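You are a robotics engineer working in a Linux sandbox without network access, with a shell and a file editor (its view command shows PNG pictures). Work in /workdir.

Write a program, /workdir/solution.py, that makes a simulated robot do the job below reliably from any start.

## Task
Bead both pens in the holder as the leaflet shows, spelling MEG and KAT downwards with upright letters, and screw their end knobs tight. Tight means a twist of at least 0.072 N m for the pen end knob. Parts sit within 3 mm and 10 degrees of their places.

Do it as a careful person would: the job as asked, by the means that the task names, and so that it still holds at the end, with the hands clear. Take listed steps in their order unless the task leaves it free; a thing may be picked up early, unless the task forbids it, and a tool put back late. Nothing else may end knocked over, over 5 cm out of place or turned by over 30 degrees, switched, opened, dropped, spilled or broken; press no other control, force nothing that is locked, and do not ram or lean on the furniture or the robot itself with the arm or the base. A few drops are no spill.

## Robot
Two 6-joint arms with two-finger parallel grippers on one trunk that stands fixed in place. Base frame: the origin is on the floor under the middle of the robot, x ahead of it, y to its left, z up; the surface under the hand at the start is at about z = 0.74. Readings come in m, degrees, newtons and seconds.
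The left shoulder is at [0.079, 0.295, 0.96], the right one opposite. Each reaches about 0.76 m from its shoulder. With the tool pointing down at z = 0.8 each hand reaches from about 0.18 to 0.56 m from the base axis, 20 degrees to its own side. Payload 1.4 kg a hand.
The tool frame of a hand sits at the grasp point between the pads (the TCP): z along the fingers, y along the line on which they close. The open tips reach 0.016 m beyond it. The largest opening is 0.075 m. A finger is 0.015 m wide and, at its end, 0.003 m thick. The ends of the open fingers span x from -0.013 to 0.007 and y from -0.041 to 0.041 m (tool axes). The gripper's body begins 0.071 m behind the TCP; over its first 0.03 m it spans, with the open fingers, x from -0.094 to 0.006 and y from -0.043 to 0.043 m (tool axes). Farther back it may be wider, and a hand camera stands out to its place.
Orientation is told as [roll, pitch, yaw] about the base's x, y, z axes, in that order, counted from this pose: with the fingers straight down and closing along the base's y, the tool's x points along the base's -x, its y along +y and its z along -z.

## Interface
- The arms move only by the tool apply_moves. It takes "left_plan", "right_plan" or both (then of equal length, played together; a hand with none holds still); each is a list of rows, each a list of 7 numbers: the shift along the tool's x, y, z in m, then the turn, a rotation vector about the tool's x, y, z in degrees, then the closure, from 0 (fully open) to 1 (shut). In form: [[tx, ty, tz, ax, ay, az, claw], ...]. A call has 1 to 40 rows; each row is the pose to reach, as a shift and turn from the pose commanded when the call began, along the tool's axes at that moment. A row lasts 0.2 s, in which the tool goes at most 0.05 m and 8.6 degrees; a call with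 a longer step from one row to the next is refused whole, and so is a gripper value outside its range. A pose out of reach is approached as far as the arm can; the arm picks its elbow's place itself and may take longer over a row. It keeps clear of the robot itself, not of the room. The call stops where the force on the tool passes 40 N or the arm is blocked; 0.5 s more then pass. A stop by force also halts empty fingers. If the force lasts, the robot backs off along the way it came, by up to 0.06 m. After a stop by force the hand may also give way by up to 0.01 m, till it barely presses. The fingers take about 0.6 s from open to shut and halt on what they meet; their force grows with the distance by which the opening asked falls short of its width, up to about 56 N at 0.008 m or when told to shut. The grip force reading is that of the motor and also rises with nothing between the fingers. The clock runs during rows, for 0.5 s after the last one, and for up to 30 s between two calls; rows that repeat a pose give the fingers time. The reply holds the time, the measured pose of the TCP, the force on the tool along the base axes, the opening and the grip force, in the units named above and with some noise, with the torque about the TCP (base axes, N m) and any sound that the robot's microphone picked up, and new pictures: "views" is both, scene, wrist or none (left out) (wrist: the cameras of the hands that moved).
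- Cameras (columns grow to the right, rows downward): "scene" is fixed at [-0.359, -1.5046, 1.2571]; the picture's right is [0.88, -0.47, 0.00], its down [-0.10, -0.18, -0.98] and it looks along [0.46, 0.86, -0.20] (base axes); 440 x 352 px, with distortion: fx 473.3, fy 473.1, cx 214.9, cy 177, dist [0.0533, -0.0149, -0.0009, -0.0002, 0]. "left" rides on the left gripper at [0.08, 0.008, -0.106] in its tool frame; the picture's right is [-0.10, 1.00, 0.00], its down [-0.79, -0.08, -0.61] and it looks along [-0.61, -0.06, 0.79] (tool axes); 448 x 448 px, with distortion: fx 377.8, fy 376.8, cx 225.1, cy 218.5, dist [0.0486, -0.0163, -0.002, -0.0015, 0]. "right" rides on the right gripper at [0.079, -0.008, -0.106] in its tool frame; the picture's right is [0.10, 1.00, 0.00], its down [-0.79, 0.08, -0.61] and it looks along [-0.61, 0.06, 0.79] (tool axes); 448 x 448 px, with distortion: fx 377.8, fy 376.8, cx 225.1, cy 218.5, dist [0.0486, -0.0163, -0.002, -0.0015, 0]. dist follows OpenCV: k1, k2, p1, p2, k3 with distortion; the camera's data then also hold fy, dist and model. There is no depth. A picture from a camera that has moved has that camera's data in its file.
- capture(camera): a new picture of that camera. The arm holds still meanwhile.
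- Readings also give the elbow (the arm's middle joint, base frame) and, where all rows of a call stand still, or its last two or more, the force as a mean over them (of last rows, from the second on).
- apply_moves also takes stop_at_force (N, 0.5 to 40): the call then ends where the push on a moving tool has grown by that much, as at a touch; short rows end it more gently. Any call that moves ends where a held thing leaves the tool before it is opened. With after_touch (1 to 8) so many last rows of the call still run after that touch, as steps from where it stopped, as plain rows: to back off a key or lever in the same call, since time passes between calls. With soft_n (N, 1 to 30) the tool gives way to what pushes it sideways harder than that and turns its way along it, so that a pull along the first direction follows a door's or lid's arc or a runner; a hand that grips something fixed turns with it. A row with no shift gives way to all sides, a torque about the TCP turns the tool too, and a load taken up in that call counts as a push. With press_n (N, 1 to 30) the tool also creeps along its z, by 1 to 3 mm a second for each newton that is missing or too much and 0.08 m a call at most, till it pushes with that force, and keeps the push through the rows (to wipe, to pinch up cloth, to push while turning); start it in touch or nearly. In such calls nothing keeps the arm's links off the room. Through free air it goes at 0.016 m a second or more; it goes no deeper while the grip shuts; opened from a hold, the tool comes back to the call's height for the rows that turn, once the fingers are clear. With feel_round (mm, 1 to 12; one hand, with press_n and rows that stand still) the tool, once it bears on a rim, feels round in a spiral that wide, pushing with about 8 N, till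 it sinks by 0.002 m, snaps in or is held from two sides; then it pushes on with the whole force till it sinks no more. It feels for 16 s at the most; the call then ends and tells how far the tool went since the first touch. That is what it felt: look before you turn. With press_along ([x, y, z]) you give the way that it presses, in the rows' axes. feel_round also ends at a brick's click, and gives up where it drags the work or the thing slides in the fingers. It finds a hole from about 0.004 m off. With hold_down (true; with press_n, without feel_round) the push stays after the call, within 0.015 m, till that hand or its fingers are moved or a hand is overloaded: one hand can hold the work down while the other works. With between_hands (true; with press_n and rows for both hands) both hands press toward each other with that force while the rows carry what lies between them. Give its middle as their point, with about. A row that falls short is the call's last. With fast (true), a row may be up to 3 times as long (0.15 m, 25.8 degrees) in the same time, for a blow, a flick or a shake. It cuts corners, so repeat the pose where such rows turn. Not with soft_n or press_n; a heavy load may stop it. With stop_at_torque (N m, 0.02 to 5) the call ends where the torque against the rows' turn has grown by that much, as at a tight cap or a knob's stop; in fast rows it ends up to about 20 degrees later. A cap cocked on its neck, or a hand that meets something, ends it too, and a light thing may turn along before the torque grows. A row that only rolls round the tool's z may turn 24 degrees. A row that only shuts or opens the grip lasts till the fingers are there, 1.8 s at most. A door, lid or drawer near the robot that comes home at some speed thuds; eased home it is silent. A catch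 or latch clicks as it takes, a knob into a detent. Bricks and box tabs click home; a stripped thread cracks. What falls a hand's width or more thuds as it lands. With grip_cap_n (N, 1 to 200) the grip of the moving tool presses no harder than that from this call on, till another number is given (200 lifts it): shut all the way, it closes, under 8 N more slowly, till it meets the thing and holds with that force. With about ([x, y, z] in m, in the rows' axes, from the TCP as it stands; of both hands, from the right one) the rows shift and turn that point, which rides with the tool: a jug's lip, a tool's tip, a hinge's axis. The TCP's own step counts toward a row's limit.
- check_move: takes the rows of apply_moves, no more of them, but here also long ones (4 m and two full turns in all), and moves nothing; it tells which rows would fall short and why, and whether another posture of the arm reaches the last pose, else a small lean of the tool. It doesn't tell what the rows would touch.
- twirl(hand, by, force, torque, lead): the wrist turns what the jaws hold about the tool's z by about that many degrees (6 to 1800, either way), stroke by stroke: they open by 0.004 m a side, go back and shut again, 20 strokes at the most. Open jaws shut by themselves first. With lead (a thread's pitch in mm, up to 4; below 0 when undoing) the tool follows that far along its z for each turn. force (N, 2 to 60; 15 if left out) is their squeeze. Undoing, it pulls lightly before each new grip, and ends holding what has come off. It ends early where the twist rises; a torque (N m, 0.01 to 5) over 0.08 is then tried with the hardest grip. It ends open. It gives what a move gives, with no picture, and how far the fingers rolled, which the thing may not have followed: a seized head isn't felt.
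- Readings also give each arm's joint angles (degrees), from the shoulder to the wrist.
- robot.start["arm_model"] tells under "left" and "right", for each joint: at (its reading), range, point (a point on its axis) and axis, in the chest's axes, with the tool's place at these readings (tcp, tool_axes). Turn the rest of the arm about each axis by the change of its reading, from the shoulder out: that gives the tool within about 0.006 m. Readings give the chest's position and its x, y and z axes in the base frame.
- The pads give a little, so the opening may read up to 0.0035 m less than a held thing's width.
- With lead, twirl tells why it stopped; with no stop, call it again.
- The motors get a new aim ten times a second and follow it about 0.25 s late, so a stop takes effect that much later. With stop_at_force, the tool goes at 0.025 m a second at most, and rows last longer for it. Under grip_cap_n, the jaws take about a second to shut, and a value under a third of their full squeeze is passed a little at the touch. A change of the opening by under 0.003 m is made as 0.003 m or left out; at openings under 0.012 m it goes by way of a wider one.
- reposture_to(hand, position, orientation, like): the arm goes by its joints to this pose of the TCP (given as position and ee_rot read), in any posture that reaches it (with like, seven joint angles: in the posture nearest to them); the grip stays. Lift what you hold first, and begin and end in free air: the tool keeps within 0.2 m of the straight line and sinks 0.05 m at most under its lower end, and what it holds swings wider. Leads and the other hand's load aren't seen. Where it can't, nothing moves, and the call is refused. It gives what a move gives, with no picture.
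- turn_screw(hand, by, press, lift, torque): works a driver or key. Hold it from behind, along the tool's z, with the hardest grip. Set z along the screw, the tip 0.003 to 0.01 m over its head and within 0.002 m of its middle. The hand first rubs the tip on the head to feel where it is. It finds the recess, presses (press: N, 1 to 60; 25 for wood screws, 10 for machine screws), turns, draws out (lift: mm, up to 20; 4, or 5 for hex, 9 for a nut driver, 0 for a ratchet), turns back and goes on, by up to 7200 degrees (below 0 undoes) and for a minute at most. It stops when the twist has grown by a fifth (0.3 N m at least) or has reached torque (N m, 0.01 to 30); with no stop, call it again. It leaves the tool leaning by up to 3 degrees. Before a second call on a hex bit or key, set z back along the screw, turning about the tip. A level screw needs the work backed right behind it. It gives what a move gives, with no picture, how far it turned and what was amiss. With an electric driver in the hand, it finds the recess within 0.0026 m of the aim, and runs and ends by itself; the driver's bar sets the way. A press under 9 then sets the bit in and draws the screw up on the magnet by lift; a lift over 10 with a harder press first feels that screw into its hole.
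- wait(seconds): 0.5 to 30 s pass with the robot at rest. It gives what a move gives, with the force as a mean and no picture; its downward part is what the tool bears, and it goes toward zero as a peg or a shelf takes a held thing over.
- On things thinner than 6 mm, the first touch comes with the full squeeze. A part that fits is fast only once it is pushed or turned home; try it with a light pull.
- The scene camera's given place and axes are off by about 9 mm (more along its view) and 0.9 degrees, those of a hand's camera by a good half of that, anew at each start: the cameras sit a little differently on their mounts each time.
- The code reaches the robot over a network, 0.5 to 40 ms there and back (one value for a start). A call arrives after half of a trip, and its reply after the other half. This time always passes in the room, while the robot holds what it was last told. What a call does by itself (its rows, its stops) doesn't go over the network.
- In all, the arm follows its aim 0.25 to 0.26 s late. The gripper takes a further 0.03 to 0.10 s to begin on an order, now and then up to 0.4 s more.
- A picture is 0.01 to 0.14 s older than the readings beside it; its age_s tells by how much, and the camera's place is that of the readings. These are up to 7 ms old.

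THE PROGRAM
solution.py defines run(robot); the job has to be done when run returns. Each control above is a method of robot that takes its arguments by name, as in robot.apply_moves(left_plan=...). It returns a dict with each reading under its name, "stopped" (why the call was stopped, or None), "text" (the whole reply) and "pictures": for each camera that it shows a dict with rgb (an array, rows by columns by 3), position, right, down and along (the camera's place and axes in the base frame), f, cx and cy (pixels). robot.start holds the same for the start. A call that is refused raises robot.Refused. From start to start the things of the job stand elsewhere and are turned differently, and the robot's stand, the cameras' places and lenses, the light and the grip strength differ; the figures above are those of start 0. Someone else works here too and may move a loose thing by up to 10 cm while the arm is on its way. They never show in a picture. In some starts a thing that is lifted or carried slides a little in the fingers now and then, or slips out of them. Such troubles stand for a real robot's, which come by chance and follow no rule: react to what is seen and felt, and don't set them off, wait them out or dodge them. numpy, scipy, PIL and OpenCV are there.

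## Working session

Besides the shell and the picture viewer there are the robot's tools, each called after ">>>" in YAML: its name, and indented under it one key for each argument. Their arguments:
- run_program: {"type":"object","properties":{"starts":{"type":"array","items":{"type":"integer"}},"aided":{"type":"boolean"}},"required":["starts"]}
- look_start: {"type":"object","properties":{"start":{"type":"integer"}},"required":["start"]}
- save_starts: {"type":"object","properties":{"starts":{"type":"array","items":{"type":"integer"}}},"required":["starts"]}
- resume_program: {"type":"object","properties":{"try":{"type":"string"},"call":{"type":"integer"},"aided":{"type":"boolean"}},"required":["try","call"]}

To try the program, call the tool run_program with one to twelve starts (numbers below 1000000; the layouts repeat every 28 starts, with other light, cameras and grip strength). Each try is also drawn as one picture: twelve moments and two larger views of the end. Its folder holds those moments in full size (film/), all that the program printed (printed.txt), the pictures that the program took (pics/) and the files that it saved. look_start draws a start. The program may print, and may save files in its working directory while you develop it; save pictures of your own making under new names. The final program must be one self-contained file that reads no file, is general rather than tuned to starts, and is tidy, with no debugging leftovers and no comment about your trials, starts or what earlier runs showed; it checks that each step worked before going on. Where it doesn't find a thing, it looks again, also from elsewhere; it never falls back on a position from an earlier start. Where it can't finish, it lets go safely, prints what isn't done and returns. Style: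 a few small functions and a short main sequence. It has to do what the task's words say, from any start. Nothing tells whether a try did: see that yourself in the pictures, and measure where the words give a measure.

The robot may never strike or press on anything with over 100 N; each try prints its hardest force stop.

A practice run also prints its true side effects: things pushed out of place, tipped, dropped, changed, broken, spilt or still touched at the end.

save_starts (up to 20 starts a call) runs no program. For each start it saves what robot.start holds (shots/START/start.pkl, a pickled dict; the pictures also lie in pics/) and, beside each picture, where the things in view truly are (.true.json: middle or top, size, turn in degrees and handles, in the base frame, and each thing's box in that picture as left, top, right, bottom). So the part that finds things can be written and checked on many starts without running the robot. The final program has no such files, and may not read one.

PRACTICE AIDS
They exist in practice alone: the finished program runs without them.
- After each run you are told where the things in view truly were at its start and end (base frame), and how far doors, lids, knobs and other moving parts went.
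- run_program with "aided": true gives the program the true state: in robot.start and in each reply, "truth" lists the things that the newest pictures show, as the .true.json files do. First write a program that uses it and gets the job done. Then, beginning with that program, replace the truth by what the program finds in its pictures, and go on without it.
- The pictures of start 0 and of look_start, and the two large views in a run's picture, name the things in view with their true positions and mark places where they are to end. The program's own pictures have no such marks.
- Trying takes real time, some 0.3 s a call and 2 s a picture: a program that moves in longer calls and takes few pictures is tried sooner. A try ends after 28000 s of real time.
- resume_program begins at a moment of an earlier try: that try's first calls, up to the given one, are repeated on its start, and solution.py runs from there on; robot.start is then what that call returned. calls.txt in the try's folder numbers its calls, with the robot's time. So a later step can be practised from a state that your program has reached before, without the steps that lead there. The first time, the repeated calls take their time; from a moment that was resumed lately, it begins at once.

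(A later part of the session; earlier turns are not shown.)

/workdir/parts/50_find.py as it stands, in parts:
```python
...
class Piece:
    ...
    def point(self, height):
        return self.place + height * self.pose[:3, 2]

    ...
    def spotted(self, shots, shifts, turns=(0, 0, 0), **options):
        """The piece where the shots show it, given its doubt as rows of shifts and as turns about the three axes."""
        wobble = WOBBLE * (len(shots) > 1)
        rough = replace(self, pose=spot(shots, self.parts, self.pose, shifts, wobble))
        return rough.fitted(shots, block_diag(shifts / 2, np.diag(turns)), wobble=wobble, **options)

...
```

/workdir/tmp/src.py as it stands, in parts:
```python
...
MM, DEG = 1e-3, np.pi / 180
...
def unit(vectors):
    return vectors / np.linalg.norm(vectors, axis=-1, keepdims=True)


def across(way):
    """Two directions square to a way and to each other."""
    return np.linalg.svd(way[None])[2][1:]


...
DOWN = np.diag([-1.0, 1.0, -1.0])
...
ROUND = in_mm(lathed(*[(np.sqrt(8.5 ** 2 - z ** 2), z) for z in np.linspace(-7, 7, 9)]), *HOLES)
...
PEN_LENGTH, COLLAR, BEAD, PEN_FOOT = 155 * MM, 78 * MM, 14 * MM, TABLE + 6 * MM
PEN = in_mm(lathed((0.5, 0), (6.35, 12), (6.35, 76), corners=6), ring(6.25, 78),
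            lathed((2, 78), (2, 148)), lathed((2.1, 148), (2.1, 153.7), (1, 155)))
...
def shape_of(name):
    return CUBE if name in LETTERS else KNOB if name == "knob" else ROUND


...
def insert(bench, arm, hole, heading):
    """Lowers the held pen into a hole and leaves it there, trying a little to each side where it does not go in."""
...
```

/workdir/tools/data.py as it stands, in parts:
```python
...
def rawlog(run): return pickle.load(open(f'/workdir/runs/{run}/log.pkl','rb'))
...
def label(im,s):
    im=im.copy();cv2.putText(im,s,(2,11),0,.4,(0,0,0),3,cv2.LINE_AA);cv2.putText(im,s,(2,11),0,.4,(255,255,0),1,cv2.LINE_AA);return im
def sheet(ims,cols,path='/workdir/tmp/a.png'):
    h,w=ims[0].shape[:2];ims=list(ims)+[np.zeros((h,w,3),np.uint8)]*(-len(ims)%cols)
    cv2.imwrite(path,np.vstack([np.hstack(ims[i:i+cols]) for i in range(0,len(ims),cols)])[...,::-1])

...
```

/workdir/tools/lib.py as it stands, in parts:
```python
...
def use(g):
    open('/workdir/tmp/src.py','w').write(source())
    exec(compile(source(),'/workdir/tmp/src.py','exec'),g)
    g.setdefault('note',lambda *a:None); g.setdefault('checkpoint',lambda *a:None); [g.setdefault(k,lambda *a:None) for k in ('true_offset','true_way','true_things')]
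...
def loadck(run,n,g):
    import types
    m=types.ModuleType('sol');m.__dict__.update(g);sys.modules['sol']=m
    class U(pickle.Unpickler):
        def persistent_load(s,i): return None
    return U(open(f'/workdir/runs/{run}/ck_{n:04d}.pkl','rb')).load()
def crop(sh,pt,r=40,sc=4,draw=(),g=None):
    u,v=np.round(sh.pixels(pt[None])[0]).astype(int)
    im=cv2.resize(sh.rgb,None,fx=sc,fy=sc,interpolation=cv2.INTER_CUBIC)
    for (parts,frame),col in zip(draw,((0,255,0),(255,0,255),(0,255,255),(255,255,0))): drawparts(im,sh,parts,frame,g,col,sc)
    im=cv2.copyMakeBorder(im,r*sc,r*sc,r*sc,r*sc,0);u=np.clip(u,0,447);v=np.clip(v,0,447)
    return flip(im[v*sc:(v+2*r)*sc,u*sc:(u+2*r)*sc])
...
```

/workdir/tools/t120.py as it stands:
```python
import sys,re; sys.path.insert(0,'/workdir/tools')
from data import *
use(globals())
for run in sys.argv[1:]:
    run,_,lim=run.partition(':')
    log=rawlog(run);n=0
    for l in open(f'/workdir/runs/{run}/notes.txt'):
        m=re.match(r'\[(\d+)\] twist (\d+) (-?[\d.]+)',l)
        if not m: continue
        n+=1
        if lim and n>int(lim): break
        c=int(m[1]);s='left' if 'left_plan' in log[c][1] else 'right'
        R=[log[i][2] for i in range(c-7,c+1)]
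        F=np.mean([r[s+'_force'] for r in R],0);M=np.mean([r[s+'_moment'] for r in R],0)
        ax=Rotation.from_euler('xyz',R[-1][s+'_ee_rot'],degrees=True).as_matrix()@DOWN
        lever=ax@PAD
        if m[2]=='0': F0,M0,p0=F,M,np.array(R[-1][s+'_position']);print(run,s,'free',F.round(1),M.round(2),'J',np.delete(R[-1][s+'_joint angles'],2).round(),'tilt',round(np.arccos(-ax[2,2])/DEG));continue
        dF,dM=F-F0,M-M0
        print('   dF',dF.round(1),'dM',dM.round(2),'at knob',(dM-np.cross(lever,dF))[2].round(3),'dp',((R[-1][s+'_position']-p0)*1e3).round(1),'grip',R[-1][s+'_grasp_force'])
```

```bash
cd /workdir; cat > tools/t122.py <<'EOF'
import sys,re; sys.path.insert(0,'/workdir/tools')
from data import *
use(globals())
for run in sys.argv[1:]:
    log=rawlog(run);sess=[]
    for l in open(f'/workdir/runs/{run}/notes.txt'):
        m=re.match(r'\[(\d+)\]\s+grip (\d+) (-?[\d.]+)',l)
        if m:
            c=int(m[1]);s='left' if 'left_plan' in log[c][1] else 'right'
            if m[2]=='0': sess.append([]);continue
            before=np.array(log[c-1][2][s+'_position']);after=np.array(log[c][2][s+'_position'])
            ax=Rotation.from_euler('xyz',log[c][2][s+'_ee_rot'],degrees=True).as_matrix()@DOWN
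            sess[-1].append((int(m[2]),float(m[3])*1e3,log[c+1][2][s+'_moment'][2],(after-before)@ax[:,1]*1e3,log[c+1][2][s+'_grip_width']*1e3,(after-before)[2]*1e3))
        m=re.match(r'\[(\d+)\] twist (\d+) (-?[\d.]+)',l)
        if m and m[2]!='0': sess[-1][-1]=sess[-1][-1][:2]+(float(m[3]),)+sess[-1][-1][3:]
    for S in sess:
        S=np.array(S)
        if len(S)<27: print(run[-3:],'short',S[:,1].round(1),S[:,4].round(1));continue
        L=S[S[:,0]<100];H=S[S[:,0]>100]
        print(run[-3:],'light w %.1f->%.1f first5 w %.1f; M first10 %.3f last3 %.3f dy %.1f | hard w %.1f->%.1f M %.3f dy %.1f dz %.1f n=%d'%(L[-6:,1].mean(),L[-6:,4].mean(),L[:5,1].mean(),L[:10,2].mean(),L[-3:,2].mean(),L[-6:,3].mean(),H[-3:,1].mean(),H[-3:,4].mean(),H[-3:,2].mean(),H[-3:,3].mean(),H[-3:,5].mean(),len(H)))
EOF
python tools/t122.py 034_start{162,157,147,142,144,145,153,155,160,167} | cut -c1-170
```

```text
162 light w 12.9->12.9 first5 w 13.0; M first10 0.047 last3 0.080 dy 0.3 | hard w 12.6->12.6 M 0.168 dy -0.2 dz 0.2 n=3
162 light w 13.5->13.1 first5 w 12.9; M first10 0.053 last3 0.147 dy 1.8 | hard w 12.9->12.2 M 0.124 dy 2.0 dz 0.1 n=15
162 short [13.3 13.5 13.3 13.5 13.5 13.5 13.3 13.3 13.5 13.3] [13.1 13.1 13.1 13.1 13.1 13.1 13.1 13.1 13.1  0. ]
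162 light w 13.5->13.1 first5 w 13.5; M first10 0.135 last3 0.127 dy -0.3 | hard w 12.9->12.3 M 0.088 dy -1.0 dz -0.2 n=15
162 light w 13.4->10.9 first5 w 13.4; M first10 0.114 last3 0.080 dy -0.3 | hard w 12.9->12.2 M 0.090 dy 0.0 dz 0.2 n=12
162 light w 13.5->13.1 first5 w 13.5; M first10 0.135 last3 0.133 dy -0.3 | hard w 12.8->12.4 M 0.089 dy -1.1 dz 0.2 n=15
162 light w 13.3->13.1 first5 w 13.3; M first10 0.119 last3 0.100 dy 0.1 | hard w 12.7->12.6 M 0.093 dy -0.1 dz -0.1 n=15
157 light w 13.0->12.8 first5 w 13.2; M first10 0.053 last3 0.070 dy 0.1 | hard w 12.6->12.3 M 0.147 dy -0.2 dz 0.4 n=3
157 light w 13.3->13.2 first5 w 13.3; M first10 0.066 last3 0.150 dy 0.3 | hard w 12.9->12.6 M 0.190 dy 0.2 dz -0.0 n=12
147 light w 13.1->13.1 first5 w 13.2; M first10 0.063 last3 0.097 dy 0.3 | hard w 12.6->12.6 M 0.181 dy 0.6 dz 0.0 n=6
147 light w 13.2->13.1 first5 w 13.3; M first10 0.053 last3 0.100 dy -0.1 | hard w 12.5->12.5 M 0.186 dy 0.1 dz -0.6 n=6
142 light w 13.2->13.0 first5 w 13.1; M first10 0.089 last3 0.117 dy 0.4 | hard w 12.6->12.5 M 0.136 dy 0.4 dz 0.2 n=3
142 light w 13.2->13.0 first5 w 13.0; M first10 0.063 last3 0.083 dy 0.1 | hard w 12.8->12.8 M 0.180 dy 0.1 dz -0.0 n=3
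144 light w 13.1->13.0 first5 w 13.1; M first10 0.056 last3 0.113 dy 0.2 | hard w 12.7->12.6 M 0.155 dy 0.2 dz 0.1 n=3
144 light w 13.1->13.1 first5 w 13.1; M first10 0.050 last3 0.060 dy 0.7 | hard w 12.7->12.7 M 0.151 dy 0.6 dz -0.4 n=3
145 light w 13.0->13.0 first5 w 13.2; M first10 0.074 last3 0.123 dy 0.2 | hard w 12.6->12.3 M 0.116 dy -0.0 dz 0.2 n=3
145 light w 13.1->13.1 first5 w 13.1; M first10 0.048 last3 0.137 dy 0.7 | hard w 12.6->12.5 M 0.192 dy 0.6 dz 0.0 n=3
153 light w 13.0->13.0 first5 w 13.0; M first10 0.053 last3 0.093 dy 0.4 | hard w 12.5->12.5 M 0.168 dy 0.5 dz -0.1 n=3
153 light w 13.3->13.2 first5 w 13.2; M first10 0.045 last3 0.100 dy 0.2 | hard w 12.7->12.6 M 0.158 dy 0.7 dz -0.5 n=3
155 light w 13.1->13.1 first5 w 13.1; M first10 0.051 last3 0.103 dy 0.6 | hard w 12.6->12.5 M 0.173 dy 0.1 dz 0.0 n=3
155 light w 13.0->13.0 first5 w 13.4; M first10 0.044 last3 0.107 dy 1.8 | hard w 12.9->12.7 M 0.179 dy 0.6 dz -0.2 n=3
160 light w 13.0->13.0 first5 w 13.0; M first10 0.049 last3 0.113 dy 0.3 | hard w 12.7->12.6 M 0.169 dy 0.0 dz -0.3 n=3
160 light w 13.2->13.1 first5 w 13.0; M first10 0.053 last3 0.080 dy 0.4 | hard w 12.7->12.5 M 0.146 dy 0.3 dz -0.4 n=3
167 short [12.8 12.9 12.9 13.1 12.9 13.3 13.1 13.3 13.3 13.3 13.3 13.3 13.4 13.3 13.3 13.1 12.9 12.9 12.8 12.9 12.8 12.9 12.9 12.9 13.1 13.1] [12.8 12.9 12.8 13.1 12.9 13
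167 light w 13.2->13.3 first5 w 13.1; M first10 0.084 last3 0.083 dy -0.0 | hard w 12.8->12.7 M 0.128 dy -0.8 dz 0.4 n=3
167 light w 13.1->13.1 first5 w 13.3; M first10 0.065 last3 0.070 dy 0.4 | hard w 12.7->12.7 M 0.149 dy -0.0 dz 0.1 n=3
```

```bash
cd /workdir; cat tools/t121.py; sed -n 1,200p parts/35_fit.py | grep -v "^\s*note" | head -120; grep -n -A75 "^class Piece" parts/5*.py | cut -d- -f3- | head -130
```

```text
import sys; sys.path.insert(0,'/workdir/tools')
from data import *
use(globals())
ims=[]
for a in sys.argv[1:]:
    run,c=a.split(':');shots,pen,seen=loadck(run,int(c),globals())
    ims+=[label(crop(s,seen.point(.125),75,2,[([ring(2*MM)],pose(seen.point(PEN_LENGTH+1.5*MM)))],globals()),a[9:]) for s in shots]
sheet(ims,6)
# ---------------------------------------------------------------- fitting shapes to edges

WOBBLE = 2


def outline(shot, parts, frame, most=90):
    """Points along the outlines of a shape's parts, in its own frame, and the normals there in the picture."""
    points, normals = [], []
    for part in parts:
        pixels = shot.pixels(carry(frame, part))
        corners = cv2.convexHull(pixels.astype(np.float32), returnPoints=False)[:, 0]
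        corners = np.r_[corners, corners[0]]
        sides = np.diff(pixels[corners], axis=0)
        way = np.r_[0, np.cumsum(np.linalg.norm(sides, axis=1))]
        stops = np.linspace(0, way[-1], int(np.clip(way[-1] / 1.5, 8, most)), endpoint=False)
        points.append(np.stack([np.interp(stops, way, column) for column in part[corners].T], -1))
        normals.append(unit(sides[np.searchsorted(way, stops, "right") - 1] @ [[0, -1], [1, 0]]))
    points, normals = np.vstack(points), np.vstack(normals)
    seen = shot.sees(carry(frame, points))
    return points[seen], normals[seen]


def fit(shots, parts, guess, doubt, reach=2.0, wobble=WOBBLE, most=90):
    """The pose near a guess that lays a shape's outlines on the edges in the shots, and how clearly they show there.

    doubt is the spread of the guess, as six numbers or as independent rows of shift and turn. Edges are
    sought within reach pixels at first, and each shot as a whole may lie off by wobble pixels.
    """
    doubt = np.diag(doubt) if np.ndim(doubt) == 1 else np.asarray(doubt)
    size, probes = len(doubt), np.linspace(-2.5, 2.5, 21)[:, None]
    state, nudges = np.zeros(size + 2 * len(shots)), np.r_[np.zeros((1, size)), 0.01 * np.eye(size)]
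    for blur in np.r_[np.geomspace(reach, 0.6, int(4 + 4 * np.log(reach / 0.6))), 0.6, 0.6]:
        frames = shifted(guess, (state[:size] + nudges) @ doubt)
        pull, stiffness, agreements, weights = -state, np.eye(len(state)), [[0]], [[5]]
        for k, shot in enumerate(shots):
            points, normals = outline(shot, parts(shot) if callable(parts) else parts, frames[0], most)
            if not len(points):
                continue
            own = slice(size + 2 * k, size + 2 * k + 2)
            pixels = shot.pixels(carry(frames, points)) + wobble * state[own]
            rates = np.zeros((len(points), len(state)))
            rates[:, :size], rates[:, own] = ((pixels[1:] - pixels[0]) * normals).sum(-1).T / 0.01, wobble * normals
            energy = shot.edges(pixels[0] + blur * probes[..., None] * normals, normals)
            belief = (1 + energy) * np.exp(-probes ** 2 / 2)
            belief /= belief.sum(0)
            middle = (belief * probes).sum(0)
            sharpness = np.clip(1 - (belief * (probes - middle) ** 2).sum(0), 0.3, 1)
            pull = pull + rates.T @ middle / blur
            stiffness = stiffness + (rates.T * sharpness) @ rates / blur ** 2
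            agreements.append(shot.agreement(pixels[0], normals))
            weights.append(np.where(sample(shot.rgb, pixels[0]).min(-1) > DAZZLE, 0.2, 1))
        state = state + np.linalg.solve(stiffness, pull)
    return shifted(guess, state[:size] @ doubt), np.average(np.concatenate(agreements), weights=np.concatenate(weights))


def spot(shots, parts, guess, doubt, wobble):
    """The guess, shifted by up to three times each row of doubt, to where its outlines agree best with the shots."""
    steps = np.stack(all_ways(*[np.linspace(-3, 3, 2 * int(np.linalg.norm(row) / 0.15 / MM) + 3) for row in doubt]), -1)
    places, scores = guess[:3, 3] + steps @ doubt, -0.015 * (steps ** 2).sum(1)
    for shot in shots:
        points, normals = outline(shot, parts(shot) if callable(parts) else parts, guess, 60)
        if len(points):
            moves = shot.pixels(places) - shot.pixels(guess[:3, 3])
            low, high = moves.min(0) - 1, moves.max(0) + 2
            shifts = np.stack(np.meshgrid(*map(np.arange, low, high)), -1)
            sums = shot.agreement(shot.pixels(carry(guess, points)) + shifts[:, :, None], normals).mean(-1)
            sums = cv2.dilate(np.float32(sums), cv2.getStructuringElement(cv2.MORPH_ELLIPSE, (2 * wobble + 1,) * 2))
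            scores = scores + sample(sums, moves - low) / len(shots)
    return pose(places[np.argmax(scores)], guess[:3, :3])


def upright(across, up=0.0, yaw=0.0, lean=0.0):
    """The doubt about a standing thing's pose."""
    return np.array([across, across, up, lean, lean, yaw])


parts/50_find.py:104:class Piece:
    """A bead or a knob; the z of its pose runs along its hole, towards its proper top."""
    name: str
    pose: np.ndarray
    clarity: float = 0.0
    sure: bool = False
    crowded: bool = False

    @property
    def shape(self):
        return shape_of(self.name)

    @property
    def place(self):
        return self.pose[:3, 3]

    @property
    def middle(self):
        """The point by which it is taken."""
        return self.place

    @property
    def flats(self):
        """The directions, in its own frame, in which the pads can lie flat on it."""
        return np.r_[np.eye(3), -np.eye(3)] if self.shape is CUBE else ring(1, corners=72)

    @property
    def best_lean(self):
        """The tilt of the tool that suits it best."""
        return (47 if self.shape is PEN else 42 if self.shape is KNOB else 33) * DEG

    @property
    def mouth(self):
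        return self.point(self.shape[0][:, 2].min())

    @property
    def stands(self):
        return (abs(self.pose[2, 2]) if self.shape is ROUND else self.pose[2, 2]) > 0.9

    def point(self, height):
        return self.place + height * self.pose[:3, 2]

    def carried(self, frame):
        return replace(self, pose=frame @ self.pose)

    def parts(self, shot):
        """The body, and the ends that are turned towards the camera."""
        towards = unit(shot.eye - self.place) @ self.pose[:3, 2]
        return self.shape[:1] + [end for end in self.shape[1:] if np.sign(end[0, 2]) * towards > 0.15]

    def fitted(self, shots, doubt, **options):
        frame, clarity = fit(shots, self.parts, self.pose, doubt, **options)
        return replace(self, pose=frame, clarity=clarity)

    def spotted(self, shots, shifts, turns=(0, 0, 0), **options):
        """The piece where the shots show it, given its doubt as rows of shifts and as turns about the three axes."""
        wobble = WOBBLE * (len(shots) > 1)
        rough = replace(self, pose=spot(shots, self.parts, self.pose, shifts, wobble))
        return rough.fitted(shots, block_diag(shifts / 2, np.diag(turns)), wobble=wobble, **options)

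    def sighted(self, shot, doubt, turns=(0, 0, 0)):
        """The piece where one shot shows it; its distance from the camera is left as it was."""
        return self.spotted([shot], doubt * across(self.middle - shot.eye), turns)


@dataclass(eq=False)
class Pen(Piece):
    """A pen, with the names of the beads on it."""
    beads: list = field(default_factory=list)
    shape, flats = PEN, ring(1, corners=12)[1::2]

    @property
    def middle(self):
        return self.point(58 * MM)

    @property
```

```bash
cd /workdir; grep -E "^\[[0-9]+\] twist" runs/034_start147/notes.txt | awk '{printf "%s:%s ", $3,$4}'; echo; python tools/t120.py 034_start147 | cut -c1-120; nproc; free -m | head -2
```

```text
0:0.022 200:0.126 200:0.102 200:0.105 200:0.182 200:0.18 200:0.181 0:0.029 200:0.13 200:0.112 200:0.109 200:0.162 200:0.196 200:0.199 
034_start147 left free [ 2.6 -1.2 -0.1] [0.02 0.01 0.02] J [ 18.  22. 100.  24. 107.  18.] tilt 37
   dF [-1.1  0.2  0.9] dM [-0.01  0.02  0.1 ] at knob 0.102 dp [0.5 0.  0.1] grip 59.4
   dF [-1.  -0.6  1.5] dM [-0.    0.04  0.08] at knob 0.082 dp [1.1 0.4 0.1] grip 60.6
   dF [-1.6  0.3  0.4] dM [-0.01 -0.03  0.08] at knob 0.08 dp [ 0.3 -0.3 -0.4] grip 60.3
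   dF [-0.8 -0.2  0.8] dM [-0.02 -0.05  0.16] at knob 0.16 dp [1.3 0.5 0. ] grip 60.0
   dF [ 1.1 -0.7 -0. ] dM [0.07 0.07 0.16] at knob 0.162 dp [-0.2  0.5 -0.5] grip 59.7
   dF [-4.9  1.9  0.3] dM [ 0.01 -0.1   0.16] at knob 0.146 dp [ 1.2  0.1 -0.1] grip 60.3
034_start147 left free [ 2.2 -1.7  0.2] [0.01 0.01 0.03] J [ 27.  27.  92.  26. 106.  17.] tilt 37
   dF [-0.9  0.6  0.6] dM [-0.02 -0.01  0.1 ] at knob 0.099 dp [0.3 1.  1.6] grip 60.3
   dF [ 0.3 -0.2  0.9] dM [ 0.02 -0.03  0.08] at knob 0.085 dp [0.4 2.6 2.3] grip 59.8
   dF [-0.2  0.2  0.6] dM [ 0.02 -0.01  0.08] at knob 0.079 dp [0.6 1.8 2.5] grip 59.8
   dF [-4.6  2.7 -0.2] dM [-0.06 -0.1   0.13] at knob 0.121 dp [0.6 2.3 2. ] grip 60.5
   dF [-1.3  0.5  2.7] dM [-0.07  0.04  0.17] at knob 0.165 dp [0.9 2.  1.6] grip 60.0
   dF [-4.6  2.2 -0.3] dM [-0.04 -0.1   0.17] at knob 0.159 dp [-0.9  1.6  1.3] grip 59.8
2
               total        used        free      shared  buff/cache   available
Mem:            3984         431        2795          13        1031        3553
```

```bash
cd /workdir; cat >> tools/t122.py <<'EOF'
        if len(sys.argv)<=4: print('    ',' '.join(('H' if f>100 else '')+'%d'%round(m*100) for f,m in S[14:,[0,2]]))
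EOF
python tools/t122.py 034_start{147,157,142} | grep -v light | cut -c1-200;python tools/t122.py 034_start{145,162,144} | grep -v "light\|short" | cut -c1-200; python tools/t122.py 034_start{153,155,160} | grep -v "light\|short" | cut -c1-200
```

```text
     -1 0 9 3 11 9 7 7 8 -1 11 11 H13 H10 H10 13 7 9 H18 H18 H18
     1 8 10 3 0 4 5 6 7 6 8 2 H13 H11 H11 10 10 10 H16 H20 H20
     7 5 6 6 7 7 3 6 9 2 10 9 H14 H14 H16
     1 8 6 2 9 8 7 13 11 8 10 16 H14 H11 H12 15 16 15 H12 H13 H11 7 7 15 H9 H5 H20 19 15 14 16 H18 H18 H20
     4 4 6 10 9 9 7 8 7 5 17 13 H12 H14 H14
     3 6 6 3 7 0 1 4 6 10 9 6 H17 H18 H19
     6 0 9 8 13 7 10 7 9 12 17 8 H10 H14 H10
     4 6 2 2 7 5 5 4 8 6 16 19 H19 H22 H17
     11 9 5 6 6 6 8 6 7 9 9 6 H17 H16 H17
     9 6 7 7 9 6 6 2 10 3 14 6 H6 H6 H7 5 14 12 H13 H10 H11 12 6 8 H12 H11 H12 14 10 8 13 H12 H12 H11 10 12 15 19 11 14 H12 H13 H13
     15 22 11 16 10 13 12 15 13 13 14 6 H7 H8 H8 16 15 12 H6 H9 H11 13 15 14 H10 H9 H8 15 12 14 13 H8 H10 H8 12 10 14 13 12 13 H8 H9 H9
     14 14 8 13 14 15 19 12 10 12 15 12 H9 H8 H8 16 11 8 H10 H10 H10 11 15 13 H10 H11 H8 18 16 15 12 H11 H9 H7 -3
     8 14 16 11 14 18 9 13 13 11 13 16 H9 H13 H10 15 15 14 H8 H10 H9 14 12 11 H10 H11 H10 15 16 17 15 H8 H9 H11 19 14 11 16 15 9 H9 H10 H8
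     11 14 14 13 7 11 13 12 11 11 10 18 H9 H9 H9 8 9 12 H9 H10 H6 16 12 14 H8 H11 H8 14 11 17 11 H9 H9 H10 7 11 14 11 12 7 H10 H10 H8
     7 5 6 0 4 5 3 7 4 12 14 8 H16 H14 H17
     6 9 4 9 4 5 1 2 7 4 4 10 H12 H16 H18
     11 5 12 3 11 9 6 5 10 7 10 11 H14 H17 H20
     7 6 6 0 3 5 8 6 3 10 9 11 H17 H16 H15
     8 9 5 -1 6 2 9 3 7 5 12 14 H18 H18 H16
     5 14 4 6 11 7 5 0 5 5 13 14 H18 H15 H20
     13 5 8 4 5 -3 6 9 5 9 13 12 H15 H17 H19
     6 3 8 5 6 8 3 9 4 2 13 9 H14 H14 H16
```

```bash
cd /workdir; sed -n '/^class Pen/,/^def /p' parts/50_find.py | head -50; cat > tools/t123.py <<'EOF'
import sys,re; sys.path.insert(0,'/workdir/tools')
from data import *
use(globals())
for run in sys.argv[1:]:
    for l in open(f'/workdir/runs/{run}/notes.txt'):
        m=re.match(r'\[(\d+)\] measure (\w+)',l)
        if not m: continue
        shots,pen,seen=loadck(run,int(m[1]),globals())
        rows,vals,txt=[],[],''
        for s in shots:
            A=across(pen.point(.13)-s.eye); side=unit(np.cross(pen.tip-s.eye,Z))
            one=pen.spotted([s],np.array([2.5*side,2*unit(np.cross(side,pen.tip-s.eye))])*MM,(DEG,DEG,0))
            d=one.tip-pen.tip
            up=unit(np.cross(side,pen.tip-s.eye))
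            rows+=[side,up];vals+=[side@d,up@d]
            txt+=' [h%4d lat %4.1f up %4.1f c%.2f]'%(np.degrees(np.arctan2(*(pen.tip-s.eye)[1::-1])),side@d*1e3,up@d*1e3,one.clarity)
        x=np.linalg.lstsq(np.array(rows),np.array(vals),rcond=None)[0]
        print(run[-3:],pen.name,m[2][0],'joint',((seen.tip-pen.tip)*1e3).round(1),'lsq',(x*1e3).round(1),txt)
EOF
python tools/t123.py 034_start{167,157,155,142} 2>&1 | cut -c1-190;  python tools/t123.py 034_start162 | head -3 | cut -c1-190
```

```text
class Pen(Piece):
    """A pen, with the names of the beads on it."""
    beads: list = field(default_factory=list)
    shape, flats = PEN, ring(1, corners=12)[1::2]

    @property
    def middle(self):
        return self.point(58 * MM)

    @property
    def tip(self):
        return self.point(PEN_LENGTH)

    @property
    def seat(self):
        """The height over the foot at which the next bead comes to rest."""
        return COLLAR + BEAD * len(self.beads)

    def seated(self, name, level):
        """A bead at some level on the pen, or a knob at the top before it is screwed home."""
        return Piece(name, self.pose @ pose((COLLAR + (level + 0.5) * BEAD + 3 * MM * (name == "knob")) * Z))

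    def parts(self, shot):
        stack = [shape_of(name)[0] + (COLLAR + (k + 0.5) * BEAD) * Z for k, name in enumerate(self.beads)]
        return PEN[:2] + stack + [np.maximum(part, [-1, -1, self.seat]) for part in PEN[2:]]


def stroke(*corners):
167 pink l joint [ 5.2  0.5 -0.6] lsq [ 3.1 -0.1 -0.9]  [h -93 lat -3.0 up -0.5 c0.44] [h -34 lat -1.9 up -0.6 c0.41] [h  25 lat  1.6 up -0.0 c0.40]
167 pink l joint [ 0.4  4.9 -1.4] lsq [-1.3  4.3 -1.2]  [h -93 lat  2.1 up -1.6 c0.44] [h -34 lat -3.6 up -2.6 c0.39] [h  25 lat -3.8 up -1.4 c0.42]
167 teal r joint [ 3.8  0.3 -2.1] lsq [ 1.8 -0.1 -1.6]  [h -28 lat -0.5 up -0.9 c0.40] [h  31 lat  0.8 up -1.9 c0.43] [h  90 lat  2.3 up -0.9 c0.46]
167 pink l joint [ 1.2  3.7 -1.7] lsq [-0.9  3.5 -1.5]  [h -94 lat  1.0 up -1.8 c0.47] [h -34 lat -2.4 up -2.9 c0.38] [h  25 lat -3.6 up -1.2 c0.42]
167 teal r joint [ 4.5  0.8 -2.9] lsq [ 1.4 -0.4 -2.3]  [h -28 lat  0.2 up -1.4 c0.46] [h  30 lat  0.5 up -2.6 c0.43] [h  90 lat  2.0 up -2.0 c0.50]
157 pink l joint [ 5.2 -0.5 -1.6] lsq [ 3.8 -0.5 -1.4]  [h -87 lat -3.7 up -0.7 c0.50] [h -29 lat -1.7 up -0.4 c0.43] [h  30 lat  2.5 up -0.7 c0.44]
157 teal l joint [-0.3 -2.  -1.9] lsq [-2.6 -0.7 -1.1]  [h -86 lat  2.9 up -0.5 c0.31] [h -36 lat  1.7 up -2.0 c0.42] [h  23 lat -0.2 up -1.8 c0.43]
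157 pink l joint [ 2.2 -1.  -1.3] lsq [ 0.5 -0.9 -0.9]  [h -87 lat -0.5 up -0.1 c0.49] [h -28 lat  0.3 up -0.7 c0.36] [h  31 lat  1.1 up -1.2 c0.41]
157 teal l joint [ 3.1 -1.7 -2. ] lsq [-0.4  0.2 -1.9]  [h -85 lat  0.1 up -0.9 c0.25] [h -37 lat  0.2 up -3.8 c0.40] [h  23 lat -0.3 up -0.8 c0.39]
155 pink l joint [ 3.4  1.7 -0.2] lsq [2.4 0.1 0.2]  [h -87 lat -1.9 up  0.5 c0.49] [h -18 lat -1.4 up  0.7 c0.42] [h  40 lat  2.1 up  0.6 c0.41]
155 teal l joint [ 2.  -4.5 -0.8] lsq [ 0.7 -2.3 -0.1]  [h -77 lat -0.0 up  1.0 c0.40] [h -27 lat  1.5 up  0.1 c0.42] [h  32 lat  2.5 up -0.1 c0.42]
155 pink l joint [ 1.3  2.1 -1. ] lsq [ 0.3  1.4 -0.1]  [h -88 lat -0.1 up  0.2 c0.47] [h -17 lat -2.2 up -0.6 c0.42] [h  40 lat -0.4 up -0.1 c0.41]
155 teal l joint [ 5.4 -6.3 -1.5] lsq [ 1.3 -3.2 -0.9]  [h -77 lat -0.4 up  0.2 c0.46] [h -28 lat  2.2 up -0.4 c0.45] [h  32 lat  3.6 up -0.6 c0.44]
142 pink l joint [-0.1  0.3 -0.5] lsq [-0.7  0.6 -0.3]  [h -86 lat  0.5 up -0.0 c0.50] [h -27 lat -0.3 up -1.1 c0.38] [h  33 lat -1.0 up -0.4 c0.48]
142 teal l joint [ 4.6 -0.  -0.9] lsq [ 3.1  2.5 -0.3]  [h -84 lat -3.0 up -0.0 c0.36] [h -34 lat -4.7 up -0.2 c0.39] [h  15 lat -1.4 up  0.1 c0.39]
142 pink l joint [ 0.5 -1.3 -0.4] lsq [-0.3 -0.7 -0.6]  [h -85 lat  0.3 up  0.4 c0.45] [h -26 lat  0.6 up -1.3 c0.34] [h  33 lat  0.4 up -0.7 c0.45]
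142 teal l joint [ 3.8 -1.8 -0.9] lsq [ 1.6  0.9 -0.3]  [h -84 lat -1.6 up  1.2 c0.37] [h -34 lat -2.6 up -1.2 c0.42] [h  15 lat -0.3 up -0.4 c0.44]
162 pink l joint [ 0.5  3.2 -0.5] lsq [0.  3.9 0.2]  [h -87 lat  0.3 up  0.0 c0.51] [h -28 lat -4.4 up -1.2 c0.44] [h  31 lat -2.7 up  0.5 c0.42]
162 teal l joint [ 1.3 -3.3 -1.1] lsq [-1.4 -0.1  0.8]  [h -86 lat  1.7 up  1.6 c0.52] [h -36 lat  0.2 up -0.4 c0.41] [h  14 lat  0.1 up  0.2 c0.41]
162 teal l joint [ 6.4  1.3 -0.9] lsq [ 0.7  1.4 -0. ]  [h -85 lat -0.8 up  0.2 c0.21] [h -36 lat -1.9 up -0.2 c0.23] [h  14 lat -1.3 up -0.4 c0.29]
```

```bash
cd /workdir; cat > tools/t124.py <<'EOF'
import sys,re; sys.path.insert(0,'/workdir/tools')
from data import *
use(globals())
G={}
for run in sys.argv[1:]:
    log=rawlog(run)
    for l in open(f'/workdir/runs/{run}/notes.txt'):
        m=re.match(r'\[(\d+)\] measure (\w+)',l)
        if not m: continue
        shots,pen,seen=loadck(run,int(m[1]),globals())
        if seen.clarity<.3: continue
        G.setdefault((run[-3:],pen.name,m[2][0]),[]).append([(seen.point(h*MM)-pen.point(h*MM))*1e3 for h in (0,25,50,75,100,125,155)])
D=[]
for k,v in G.items():
    v=np.array(v)
    print(k,' | '.join(' '.join('(%4.1f,%4.1f)'%tuple(x[h][:2]) for h in (1,3,6)) for x in v[:2]))
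    if len(v)>1: D.append(v[1]-v[0])
print('rms change per height',np.sqrt((np.array(D)[:,:,:2]**2).mean((0,2))).round(2))
A=np.concatenate([np.array(v) for v in G.values()]);print('mean',A.mean(0)[:,:2].round(1).tolist());print('sd',A.std(0)[:,:2].round(1).tolist())
EOF
python tools/t124.py 034_start{162,157,147,142,144,145,153,155,160,167} | cut -c1-170
```

```text
('162', 'pink', 'l') (-0.9, 1.3) (-0.3, 2.0) ( 0.5, 3.2)
('162', 'teal', 'l') ( 0.5,-1.4) ( 0.8,-2.1) ( 1.3,-3.3)
('157', 'pink', 'l') ( 2.2,-0.2) ( 3.4,-0.4) ( 5.2,-0.5) | ( 2.3,-0.8) ( 2.3,-0.9) ( 2.2,-1.0)
('157', 'teal', 'l') ( 2.4,-1.6) ( 1.4,-1.7) (-0.3,-2.0) | ( 3.5,-2.0) ( 3.4,-1.9) ( 3.1,-1.7)
('147', 'pink', 'l') ( 1.1,-0.4) ( 1.6,-0.2) ( 2.3, 0.3) | ( 2.4,-1.1) ( 2.1,-1.1) ( 1.6,-1.1)
('147', 'teal', 'l') ( 1.8,-1.0) ( 1.5,-1.2) ( 1.1,-1.6) | ( 3.5,-1.2) ( 3.2,-1.2) ( 2.9,-1.1)
('142', 'pink', 'l') ( 0.6, 0.5) ( 0.3, 0.4) (-0.1, 0.3) | ( 1.7,-0.7) ( 1.2,-1.0) ( 0.5,-1.3)
('142', 'teal', 'l') ( 2.8,-2.2) ( 3.5,-1.4) ( 4.6,-0.0) | ( 3.8,-2.0) ( 3.8,-1.9) ( 3.8,-1.8)
('144', 'pink', 'l') ( 3.4,-0.4) ( 3.4,-0.6) ( 3.3,-0.9) | ( 3.3,-0.6) ( 3.2,-0.9) ( 3.0,-1.4)
('144', 'teal', 'r') ( 2.9,-0.0) ( 4.0, 0.4) ( 5.9, 1.1) | ( 3.2, 2.0) ( 3.4, 1.6) ( 3.8, 1.0)
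('145', 'pink', 'l') ( 1.2, 0.1) ( 0.7, 0.7) (-0.1, 1.7) | ( 1.3,-0.6) ( 1.4,-0.7) ( 1.6,-1.0)
('145', 'teal', 'l') ( 2.1,-1.3) ( 1.8,-1.9) ( 1.3,-2.8) | ( 3.0,-2.3) ( 3.6,-2.5) ( 4.5,-2.8)
('153', 'pink', 'l') (-1.0, 1.9) (-0.7, 1.2) (-0.2,-0.1) | ( 1.2, 1.2) ( 1.0, 1.7) ( 0.5, 2.4)
('153', 'teal', 'l') ( 2.1,-1.7) ( 2.7,-0.5) ( 3.6, 1.4) | ( 4.2,-0.8) ( 4.2,-0.3) ( 4.3, 0.4)
('155', 'pink', 'l') ( 1.6, 1.2) ( 2.3, 1.4) ( 3.4, 1.7) | ( 0.7, 0.9) ( 0.9, 1.3) ( 1.3, 2.1)
('155', 'teal', 'l') ( 0.7,-2.5) ( 1.2,-3.3) ( 2.0,-4.5) | ( 3.2,-3.6) ( 4.1,-4.7) ( 5.4,-6.3)
('160', 'pink', 'l') ( 0.2, 1.6) ( 0.1, 2.6) (-0.1, 4.3) | ( 0.3, 0.6) ( 0.6, 1.5) ( 1.2, 3.0)
('160', 'teal', 'r') ( 4.9, 0.7) ( 5.0, 0.6) ( 5.2, 0.4) | ( 6.1, 1.1) ( 6.2, 0.6) ( 6.4,-0.0)
('167', 'pink', 'l') ( 1.9, 0.3) ( 3.2, 0.3) ( 5.2, 0.5) | ( 2.2, 0.8) ( 1.5, 2.4) ( 0.4, 4.9)
('167', 'teal', 'r') ( 3.8, 0.9) ( 3.8, 0.7) ( 3.8, 0.3) | ( 4.9, 2.1) ( 4.8, 1.6) ( 4.5, 0.8)
rms change per height [1.19 1.08 1.08 1.18 1.37 1.61 1.93]
mean [[2.2, -0.3], [2.2, -0.3], [2.3, -0.2], [2.4, -0.2], [2.4, -0.1], [2.5, -0.1], [2.6, -0.1]]
sd [[1.6, 1.3], [1.5, 1.4], [1.5, 1.5], [1.6, 1.6], [1.6, 1.8], [1.8, 2.0], [1.9, 2.3]]
```

```bash
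cd /workdir; cat > tools/t125.py <<'EOF'
import sys,re; sys.path.insert(0,'/workdir/tools')
from data import *
use(globals())
def parts(self, shot):
    stack = [shape_of(name)[0] + (COLLAR + (k + 0.5) * BEAD) * Z for k, name in enumerate(self.beads) if shape_of(name) is ROUND]
    return PEN[:2] + stack
G={}
for run in sys.argv[1:]:
    for l in open(f'/workdir/runs/{run}/notes.txt'):
        m=re.match(r'\[(\d+)\] measure (\w+)',l)
        if not m: continue
        shots,pen,seen=loadck(run,int(m[1]),globals())
        old=type(pen).parts; type(pen).parts=parts
        new=pen.spotted(shots, np.diag([2, 2, 1.5]) * MM, (DEG, DEG, 0)); type(pen).parts=old
        G.setdefault((run[-3:],pen.name,m[2][0]),[]).append((np.r_[(seen.point(.04)-pen.point(.04))*1e3,seen.clarity],np.r_[(new.point(.04)-pen.point(.04))*1e3,new.clarity],(new.tip-pen.tip)*1e3))
for k,v in G.items():
    print(*k,' | '.join('(%4.1f,%4.1f,%4.1f c%.2f)>(%4.1f,%4.1f,%4.1f c%.2f)'%(*a,*b) for a,b,c in v[:3]))
    if len(v)>3: print('          ',' | '.join('(%4.1f,%4.1f,%4.1f c%.2f)>(%4.1f,%4.1f,%4.1f c%.2f)'%(*a,*b) for a,b,c in v[3:]))
EOF
python tools/t125.py 034_start{162,157,147,142,144,145,153,155,160,167} | cut -c1-190
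```

```text
162 pink l (-0.7, 1.5,-0.4 c0.45)>(-1.3, 0.9, 0.7 c0.35)
162 teal l ( 0.6,-1.6,-1.0 c0.45)>( 0.5,-2.3, 0.5 c0.59) | ( 0.7,-2.3,-0.7 c0.25)>( 3.6,-1.7, 0.1 c0.45) | ( 2.8,-1.1,-0.8 c0.24)>(-0.1, 3.3, 0.6 c0.50)
           ( 1.6, 0.0,-1.0 c0.26)>( 1.5, 2.8, 0.3 c0.48) | ( 3.9,-1.2,-0.9 c0.24)>( 0.9, 1.5, 0.6 c0.47) | ( 5.5,-1.6,-1.2 c0.24)>( 3.0, 1.6, 0.1 c0.45)
157 pink l ( 2.6,-0.3,-1.6 c0.46)>( 0.5, 0.9,-1.2 c0.46) | ( 2.3,-0.8,-1.3 c0.42)>(-0.2,-0.0,-0.9 c0.34)
157 teal l ( 2.1,-1.6,-1.9 c0.38)>( 1.2, 0.2,-1.0 c0.40) | ( 3.5,-2.0,-2.0 c0.34)>( 1.1,-1.1,-1.8 c0.40)
147 pink l ( 1.3,-0.3,-0.4 c0.43)>( 0.4, 0.4,-0.7 c0.45) | ( 2.3,-1.1,-0.3 c0.45)>( 0.3,-0.9,-0.5 c0.39)
147 teal l ( 1.7,-1.1,-1.0 c0.43)>( 0.9, 0.7,-0.6 c0.45) | ( 3.4,-1.2,-1.4 c0.46)>( 1.1,-0.7,-1.1 c0.41)
142 pink l ( 0.5, 0.5,-0.5 c0.46)>(-0.9, 0.6,-0.3 c0.42) | ( 1.6,-0.8,-0.4 c0.43)>(-0.7, 0.6,-0.4 c0.32)
142 teal l ( 3.0,-2.0,-0.9 c0.37)>( 3.6,-0.1,-0.8 c0.45) | ( 3.8,-2.0,-0.9 c0.40)>( 3.8,-0.0,-0.7 c0.39)
144 pink l ( 3.4,-0.4,-2.5 c0.44)>( 0.3, 0.2,-1.6 c0.39) | ( 3.2,-0.7,-2.4 c0.41)>( 0.4, 0.1,-1.8 c0.24)
144 teal r ( 3.2, 0.1, 0.4 c0.44)>( 2.2, 0.8, 0.2 c0.45) | ( 3.3, 1.9,-0.7 c0.47)>( 1.8, 0.2,-0.7 c0.40)
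145 pink l ( 1.0, 0.3,-1.2 c0.43)>(-1.1, 1.4,-1.1 c0.42) | ( 1.3,-0.6,-1.5 c0.44)>(-0.5,-0.2,-1.2 c0.36)
145 teal l ( 2.0,-1.5,-2.1 c0.41)>( 1.2, 1.4,-1.5 c0.44) | ( 3.2,-2.3,-2.1 c0.44)>( 2.4,-0.5,-2.2 c0.41)
153 pink l (-0.9, 1.7, 0.3 c0.43)>(-1.2, 0.6, 0.6 c0.39) | ( 1.1, 1.4, 0.1 c0.43)>(-0.2, 2.3, 0.3 c0.31)
153 teal l ( 2.3,-1.3, 0.1 c0.36)>( 1.3,-0.2, 0.5 c0.34) | ( 4.2,-0.6,-0.6 c0.37)>( 3.0, 0.5,-0.2 c0.35)
155 pink l ( 1.8, 1.3,-0.2 c0.44)>( 1.1, 0.3,-0.2 c0.44) | ( 0.8, 1.0,-1.0 c0.43)>(-0.1, 0.3,-0.4 c0.26)
155 teal l ( 0.8,-2.7,-0.8 c0.42)>( 1.6,-2.7,-0.3 c0.51) | ( 3.5,-3.9,-1.5 c0.44)>( 2.9,-2.8,-1.7 c0.38)
160 pink l ( 0.2, 1.9, 0.8 c0.43)>(-3.3, 1.7, 1.9 c0.44) | ( 0.4, 0.9, 0.0 c0.42)>(-2.8, 0.6, 1.0 c0.35)
160 teal r ( 4.9, 0.7,-2.7 c0.44)>( 2.3, 1.6,-2.7 c0.49) | ( 6.2, 0.9,-3.8 c0.46)>( 2.5, 2.7,-3.1 c0.40)
167 pink l ( 2.3, 0.3,-0.6 c0.41)>( 0.3,-0.0,-0.8 c0.35) | ( 2.0, 1.3,-1.3 c0.42)>(-0.5, 0.8,-0.9 c0.31) | ( 2.1, 1.0,-1.6 c0.42)>(-1.2, 1.6,-0.8 c0.33)
167 teal r ( 3.8, 0.9,-2.1 c0.44)>( 3.0, 2.3,-2.2 c0.46) | ( 4.9, 2.0,-2.9 c0.47)>( 2.7, 2.5,-2.5 c0.42)
```

```bash
cd /workdir; cat > tools/t126.py <<'EOF'
import sys,re; sys.path.insert(0,'/workdir/tools')
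from data import *
use(globals())
def parts(self, shot):
    stack = [shape_of(name)[0] + (COLLAR + (k + 0.5) * BEAD) * Z for k, name in enumerate(self.beads) if shape_of(name) is ROUND]
    return PEN[:2] + stack
G={};ims=[]
for run in sys.argv[1:]:
    for l in open(f'/workdir/runs/{run}/notes.txt'):
        m=re.match(r'\[(\d+)\] measure (\w+)',l)
        if not m: continue
        shots,pen,seen=loadck(run,int(m[1]),globals())
        old=type(pen).parts; type(pen).parts=parts
        new=pen.spotted(shots, np.diag([2, 2, 1.5]) * MM, (DEG, DEG, 0))
        if (run[-3:],int(m[1])) in (('162',1068),('162',1610),('162',1534)) or (run[-3:]=='144' and new.clarity<.3):
            ims+=[label(crop(s,new.point(.105),110,1.2,[(new.parts(s),new.pose)],globals()),run[9:]+':'+m[1]) for s in shots]
        type(pen).parts=old
        G.setdefault((run[-3:],pen.name,m[2][0]),[]).append([(new.point(h*MM)-pen.point(h*MM))*1e3 for h in (0,25,50,75,100,125,155)])
D=[np.array(v[k])-np.array(v[0]) for v in G.values() for k in range(1,min(len(v),2))]
print('rms change per height',np.sqrt((np.array(D)[:,:,:2]**2).mean((0,2))).round(2))
for x in G[('162','teal','l')]: print(' '.join('(%4.1f,%4.1f)'%tuple(p[:2]) for p in x))
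sheet(ims,6)
EOF
python tools/t126.py 034_start{162,157,147,142,144,145,153,155,160,167} | cut -c1-190
```

```text
Traceback (most recent call last):
  File "/workdir/tools/t126.py", line 16, in <module>
    ims+=[label(crop(s,new.point(.105),110,1.2,[(new.parts(s),new.pose)],globals()),run[9:]+':'+m[1]) for s in shots]
                ~~~~^^^^^^^^^^^^^^^^^^^^^^^^^^^^^^^^^^^^^^^^^^^^^^^^^^^^^^^^^^^^^^^
  File "/workdir/tools/lib.py", line 66, in crop
    im=cv2.copyMakeBorder(im,r*sc,r*sc,r*sc,r*sc,0);u=np.clip(u,0,447);v=np.clip(v,0,447)
cv2.error: OpenCV(4.12.0) :-1: error: (-5:Bad argument) in function 'copyMakeBorder'
> Overload resolution failed:
>  - Argument 'top' is required to be an integer
>  - Argument 'top' is required to be an integer
```

View /workdir/tmp/a.png

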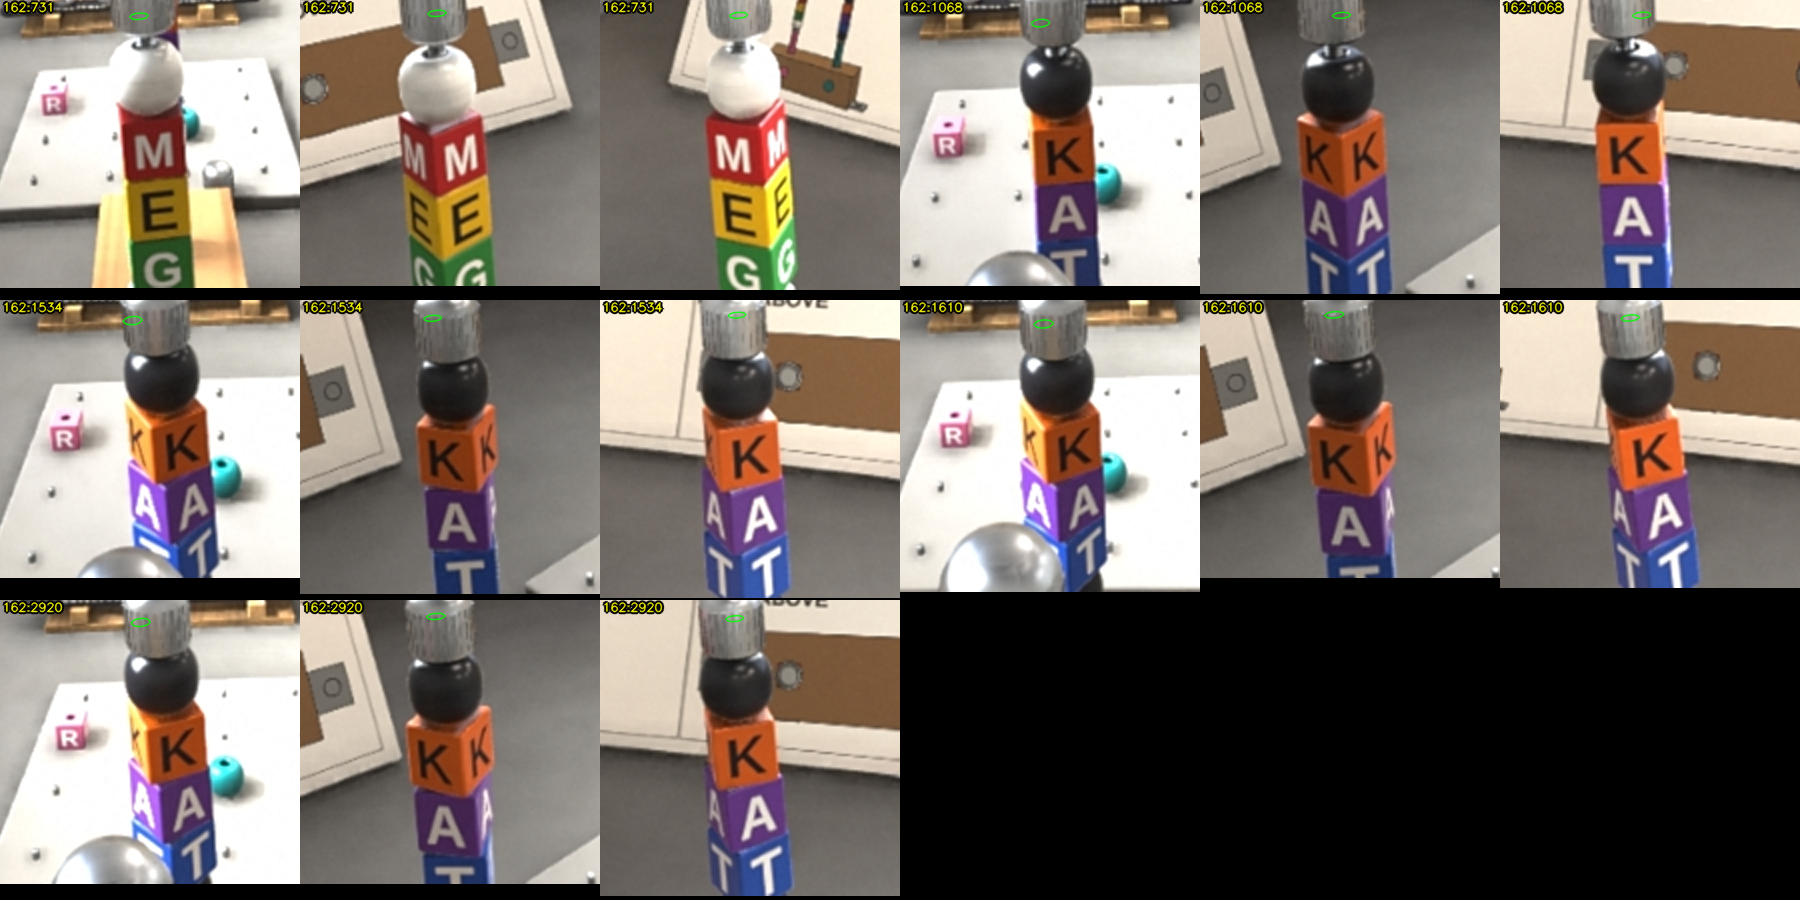

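```bash
cd /workdir; sed -i 's/110,1.2,/150,1,/' tools/t126.py; python tools/t126.py 034_start{162,157,147,142,144,145,153,155,160,167} | cut -c1-190
```

```text
rms change per height [1.05 1.   1.06 1.22 1.44 1.7  2.04]
( 1.0,-2.8) ( 0.7,-2.5) ( 0.3,-2.2) ( 0.0,-1.8) (-0.3,-1.5) (-0.6,-1.2) (-1.0,-0.8)
( 4.1,-2.1) ( 3.8,-1.9) ( 3.4,-1.6) ( 3.1,-1.4) ( 2.8,-1.2) ( 2.5,-0.9) ( 2.1,-0.6)
( 0.3, 2.9) ( 0.1, 3.2) (-0.2, 3.4) (-0.4, 3.6) (-0.6, 3.9) (-0.8, 4.1) (-1.1, 4.4)
( 1.8, 2.7) ( 1.6, 2.8) ( 1.5, 2.8) ( 1.3, 2.9) ( 1.2, 3.0) ( 1.1, 3.0) ( 0.9, 3.1)
( 1.9, 0.7) ( 1.3, 1.2) ( 0.6, 1.7) (-0.0, 2.3) (-0.7, 2.8) (-1.3, 3.3) (-2.1, 3.9)
( 3.3, 1.8) ( 3.1, 1.7) ( 2.9, 1.5) ( 2.7, 1.4) ( 2.4, 1.3) ( 2.2, 1.2) ( 2.0, 1.1)
```

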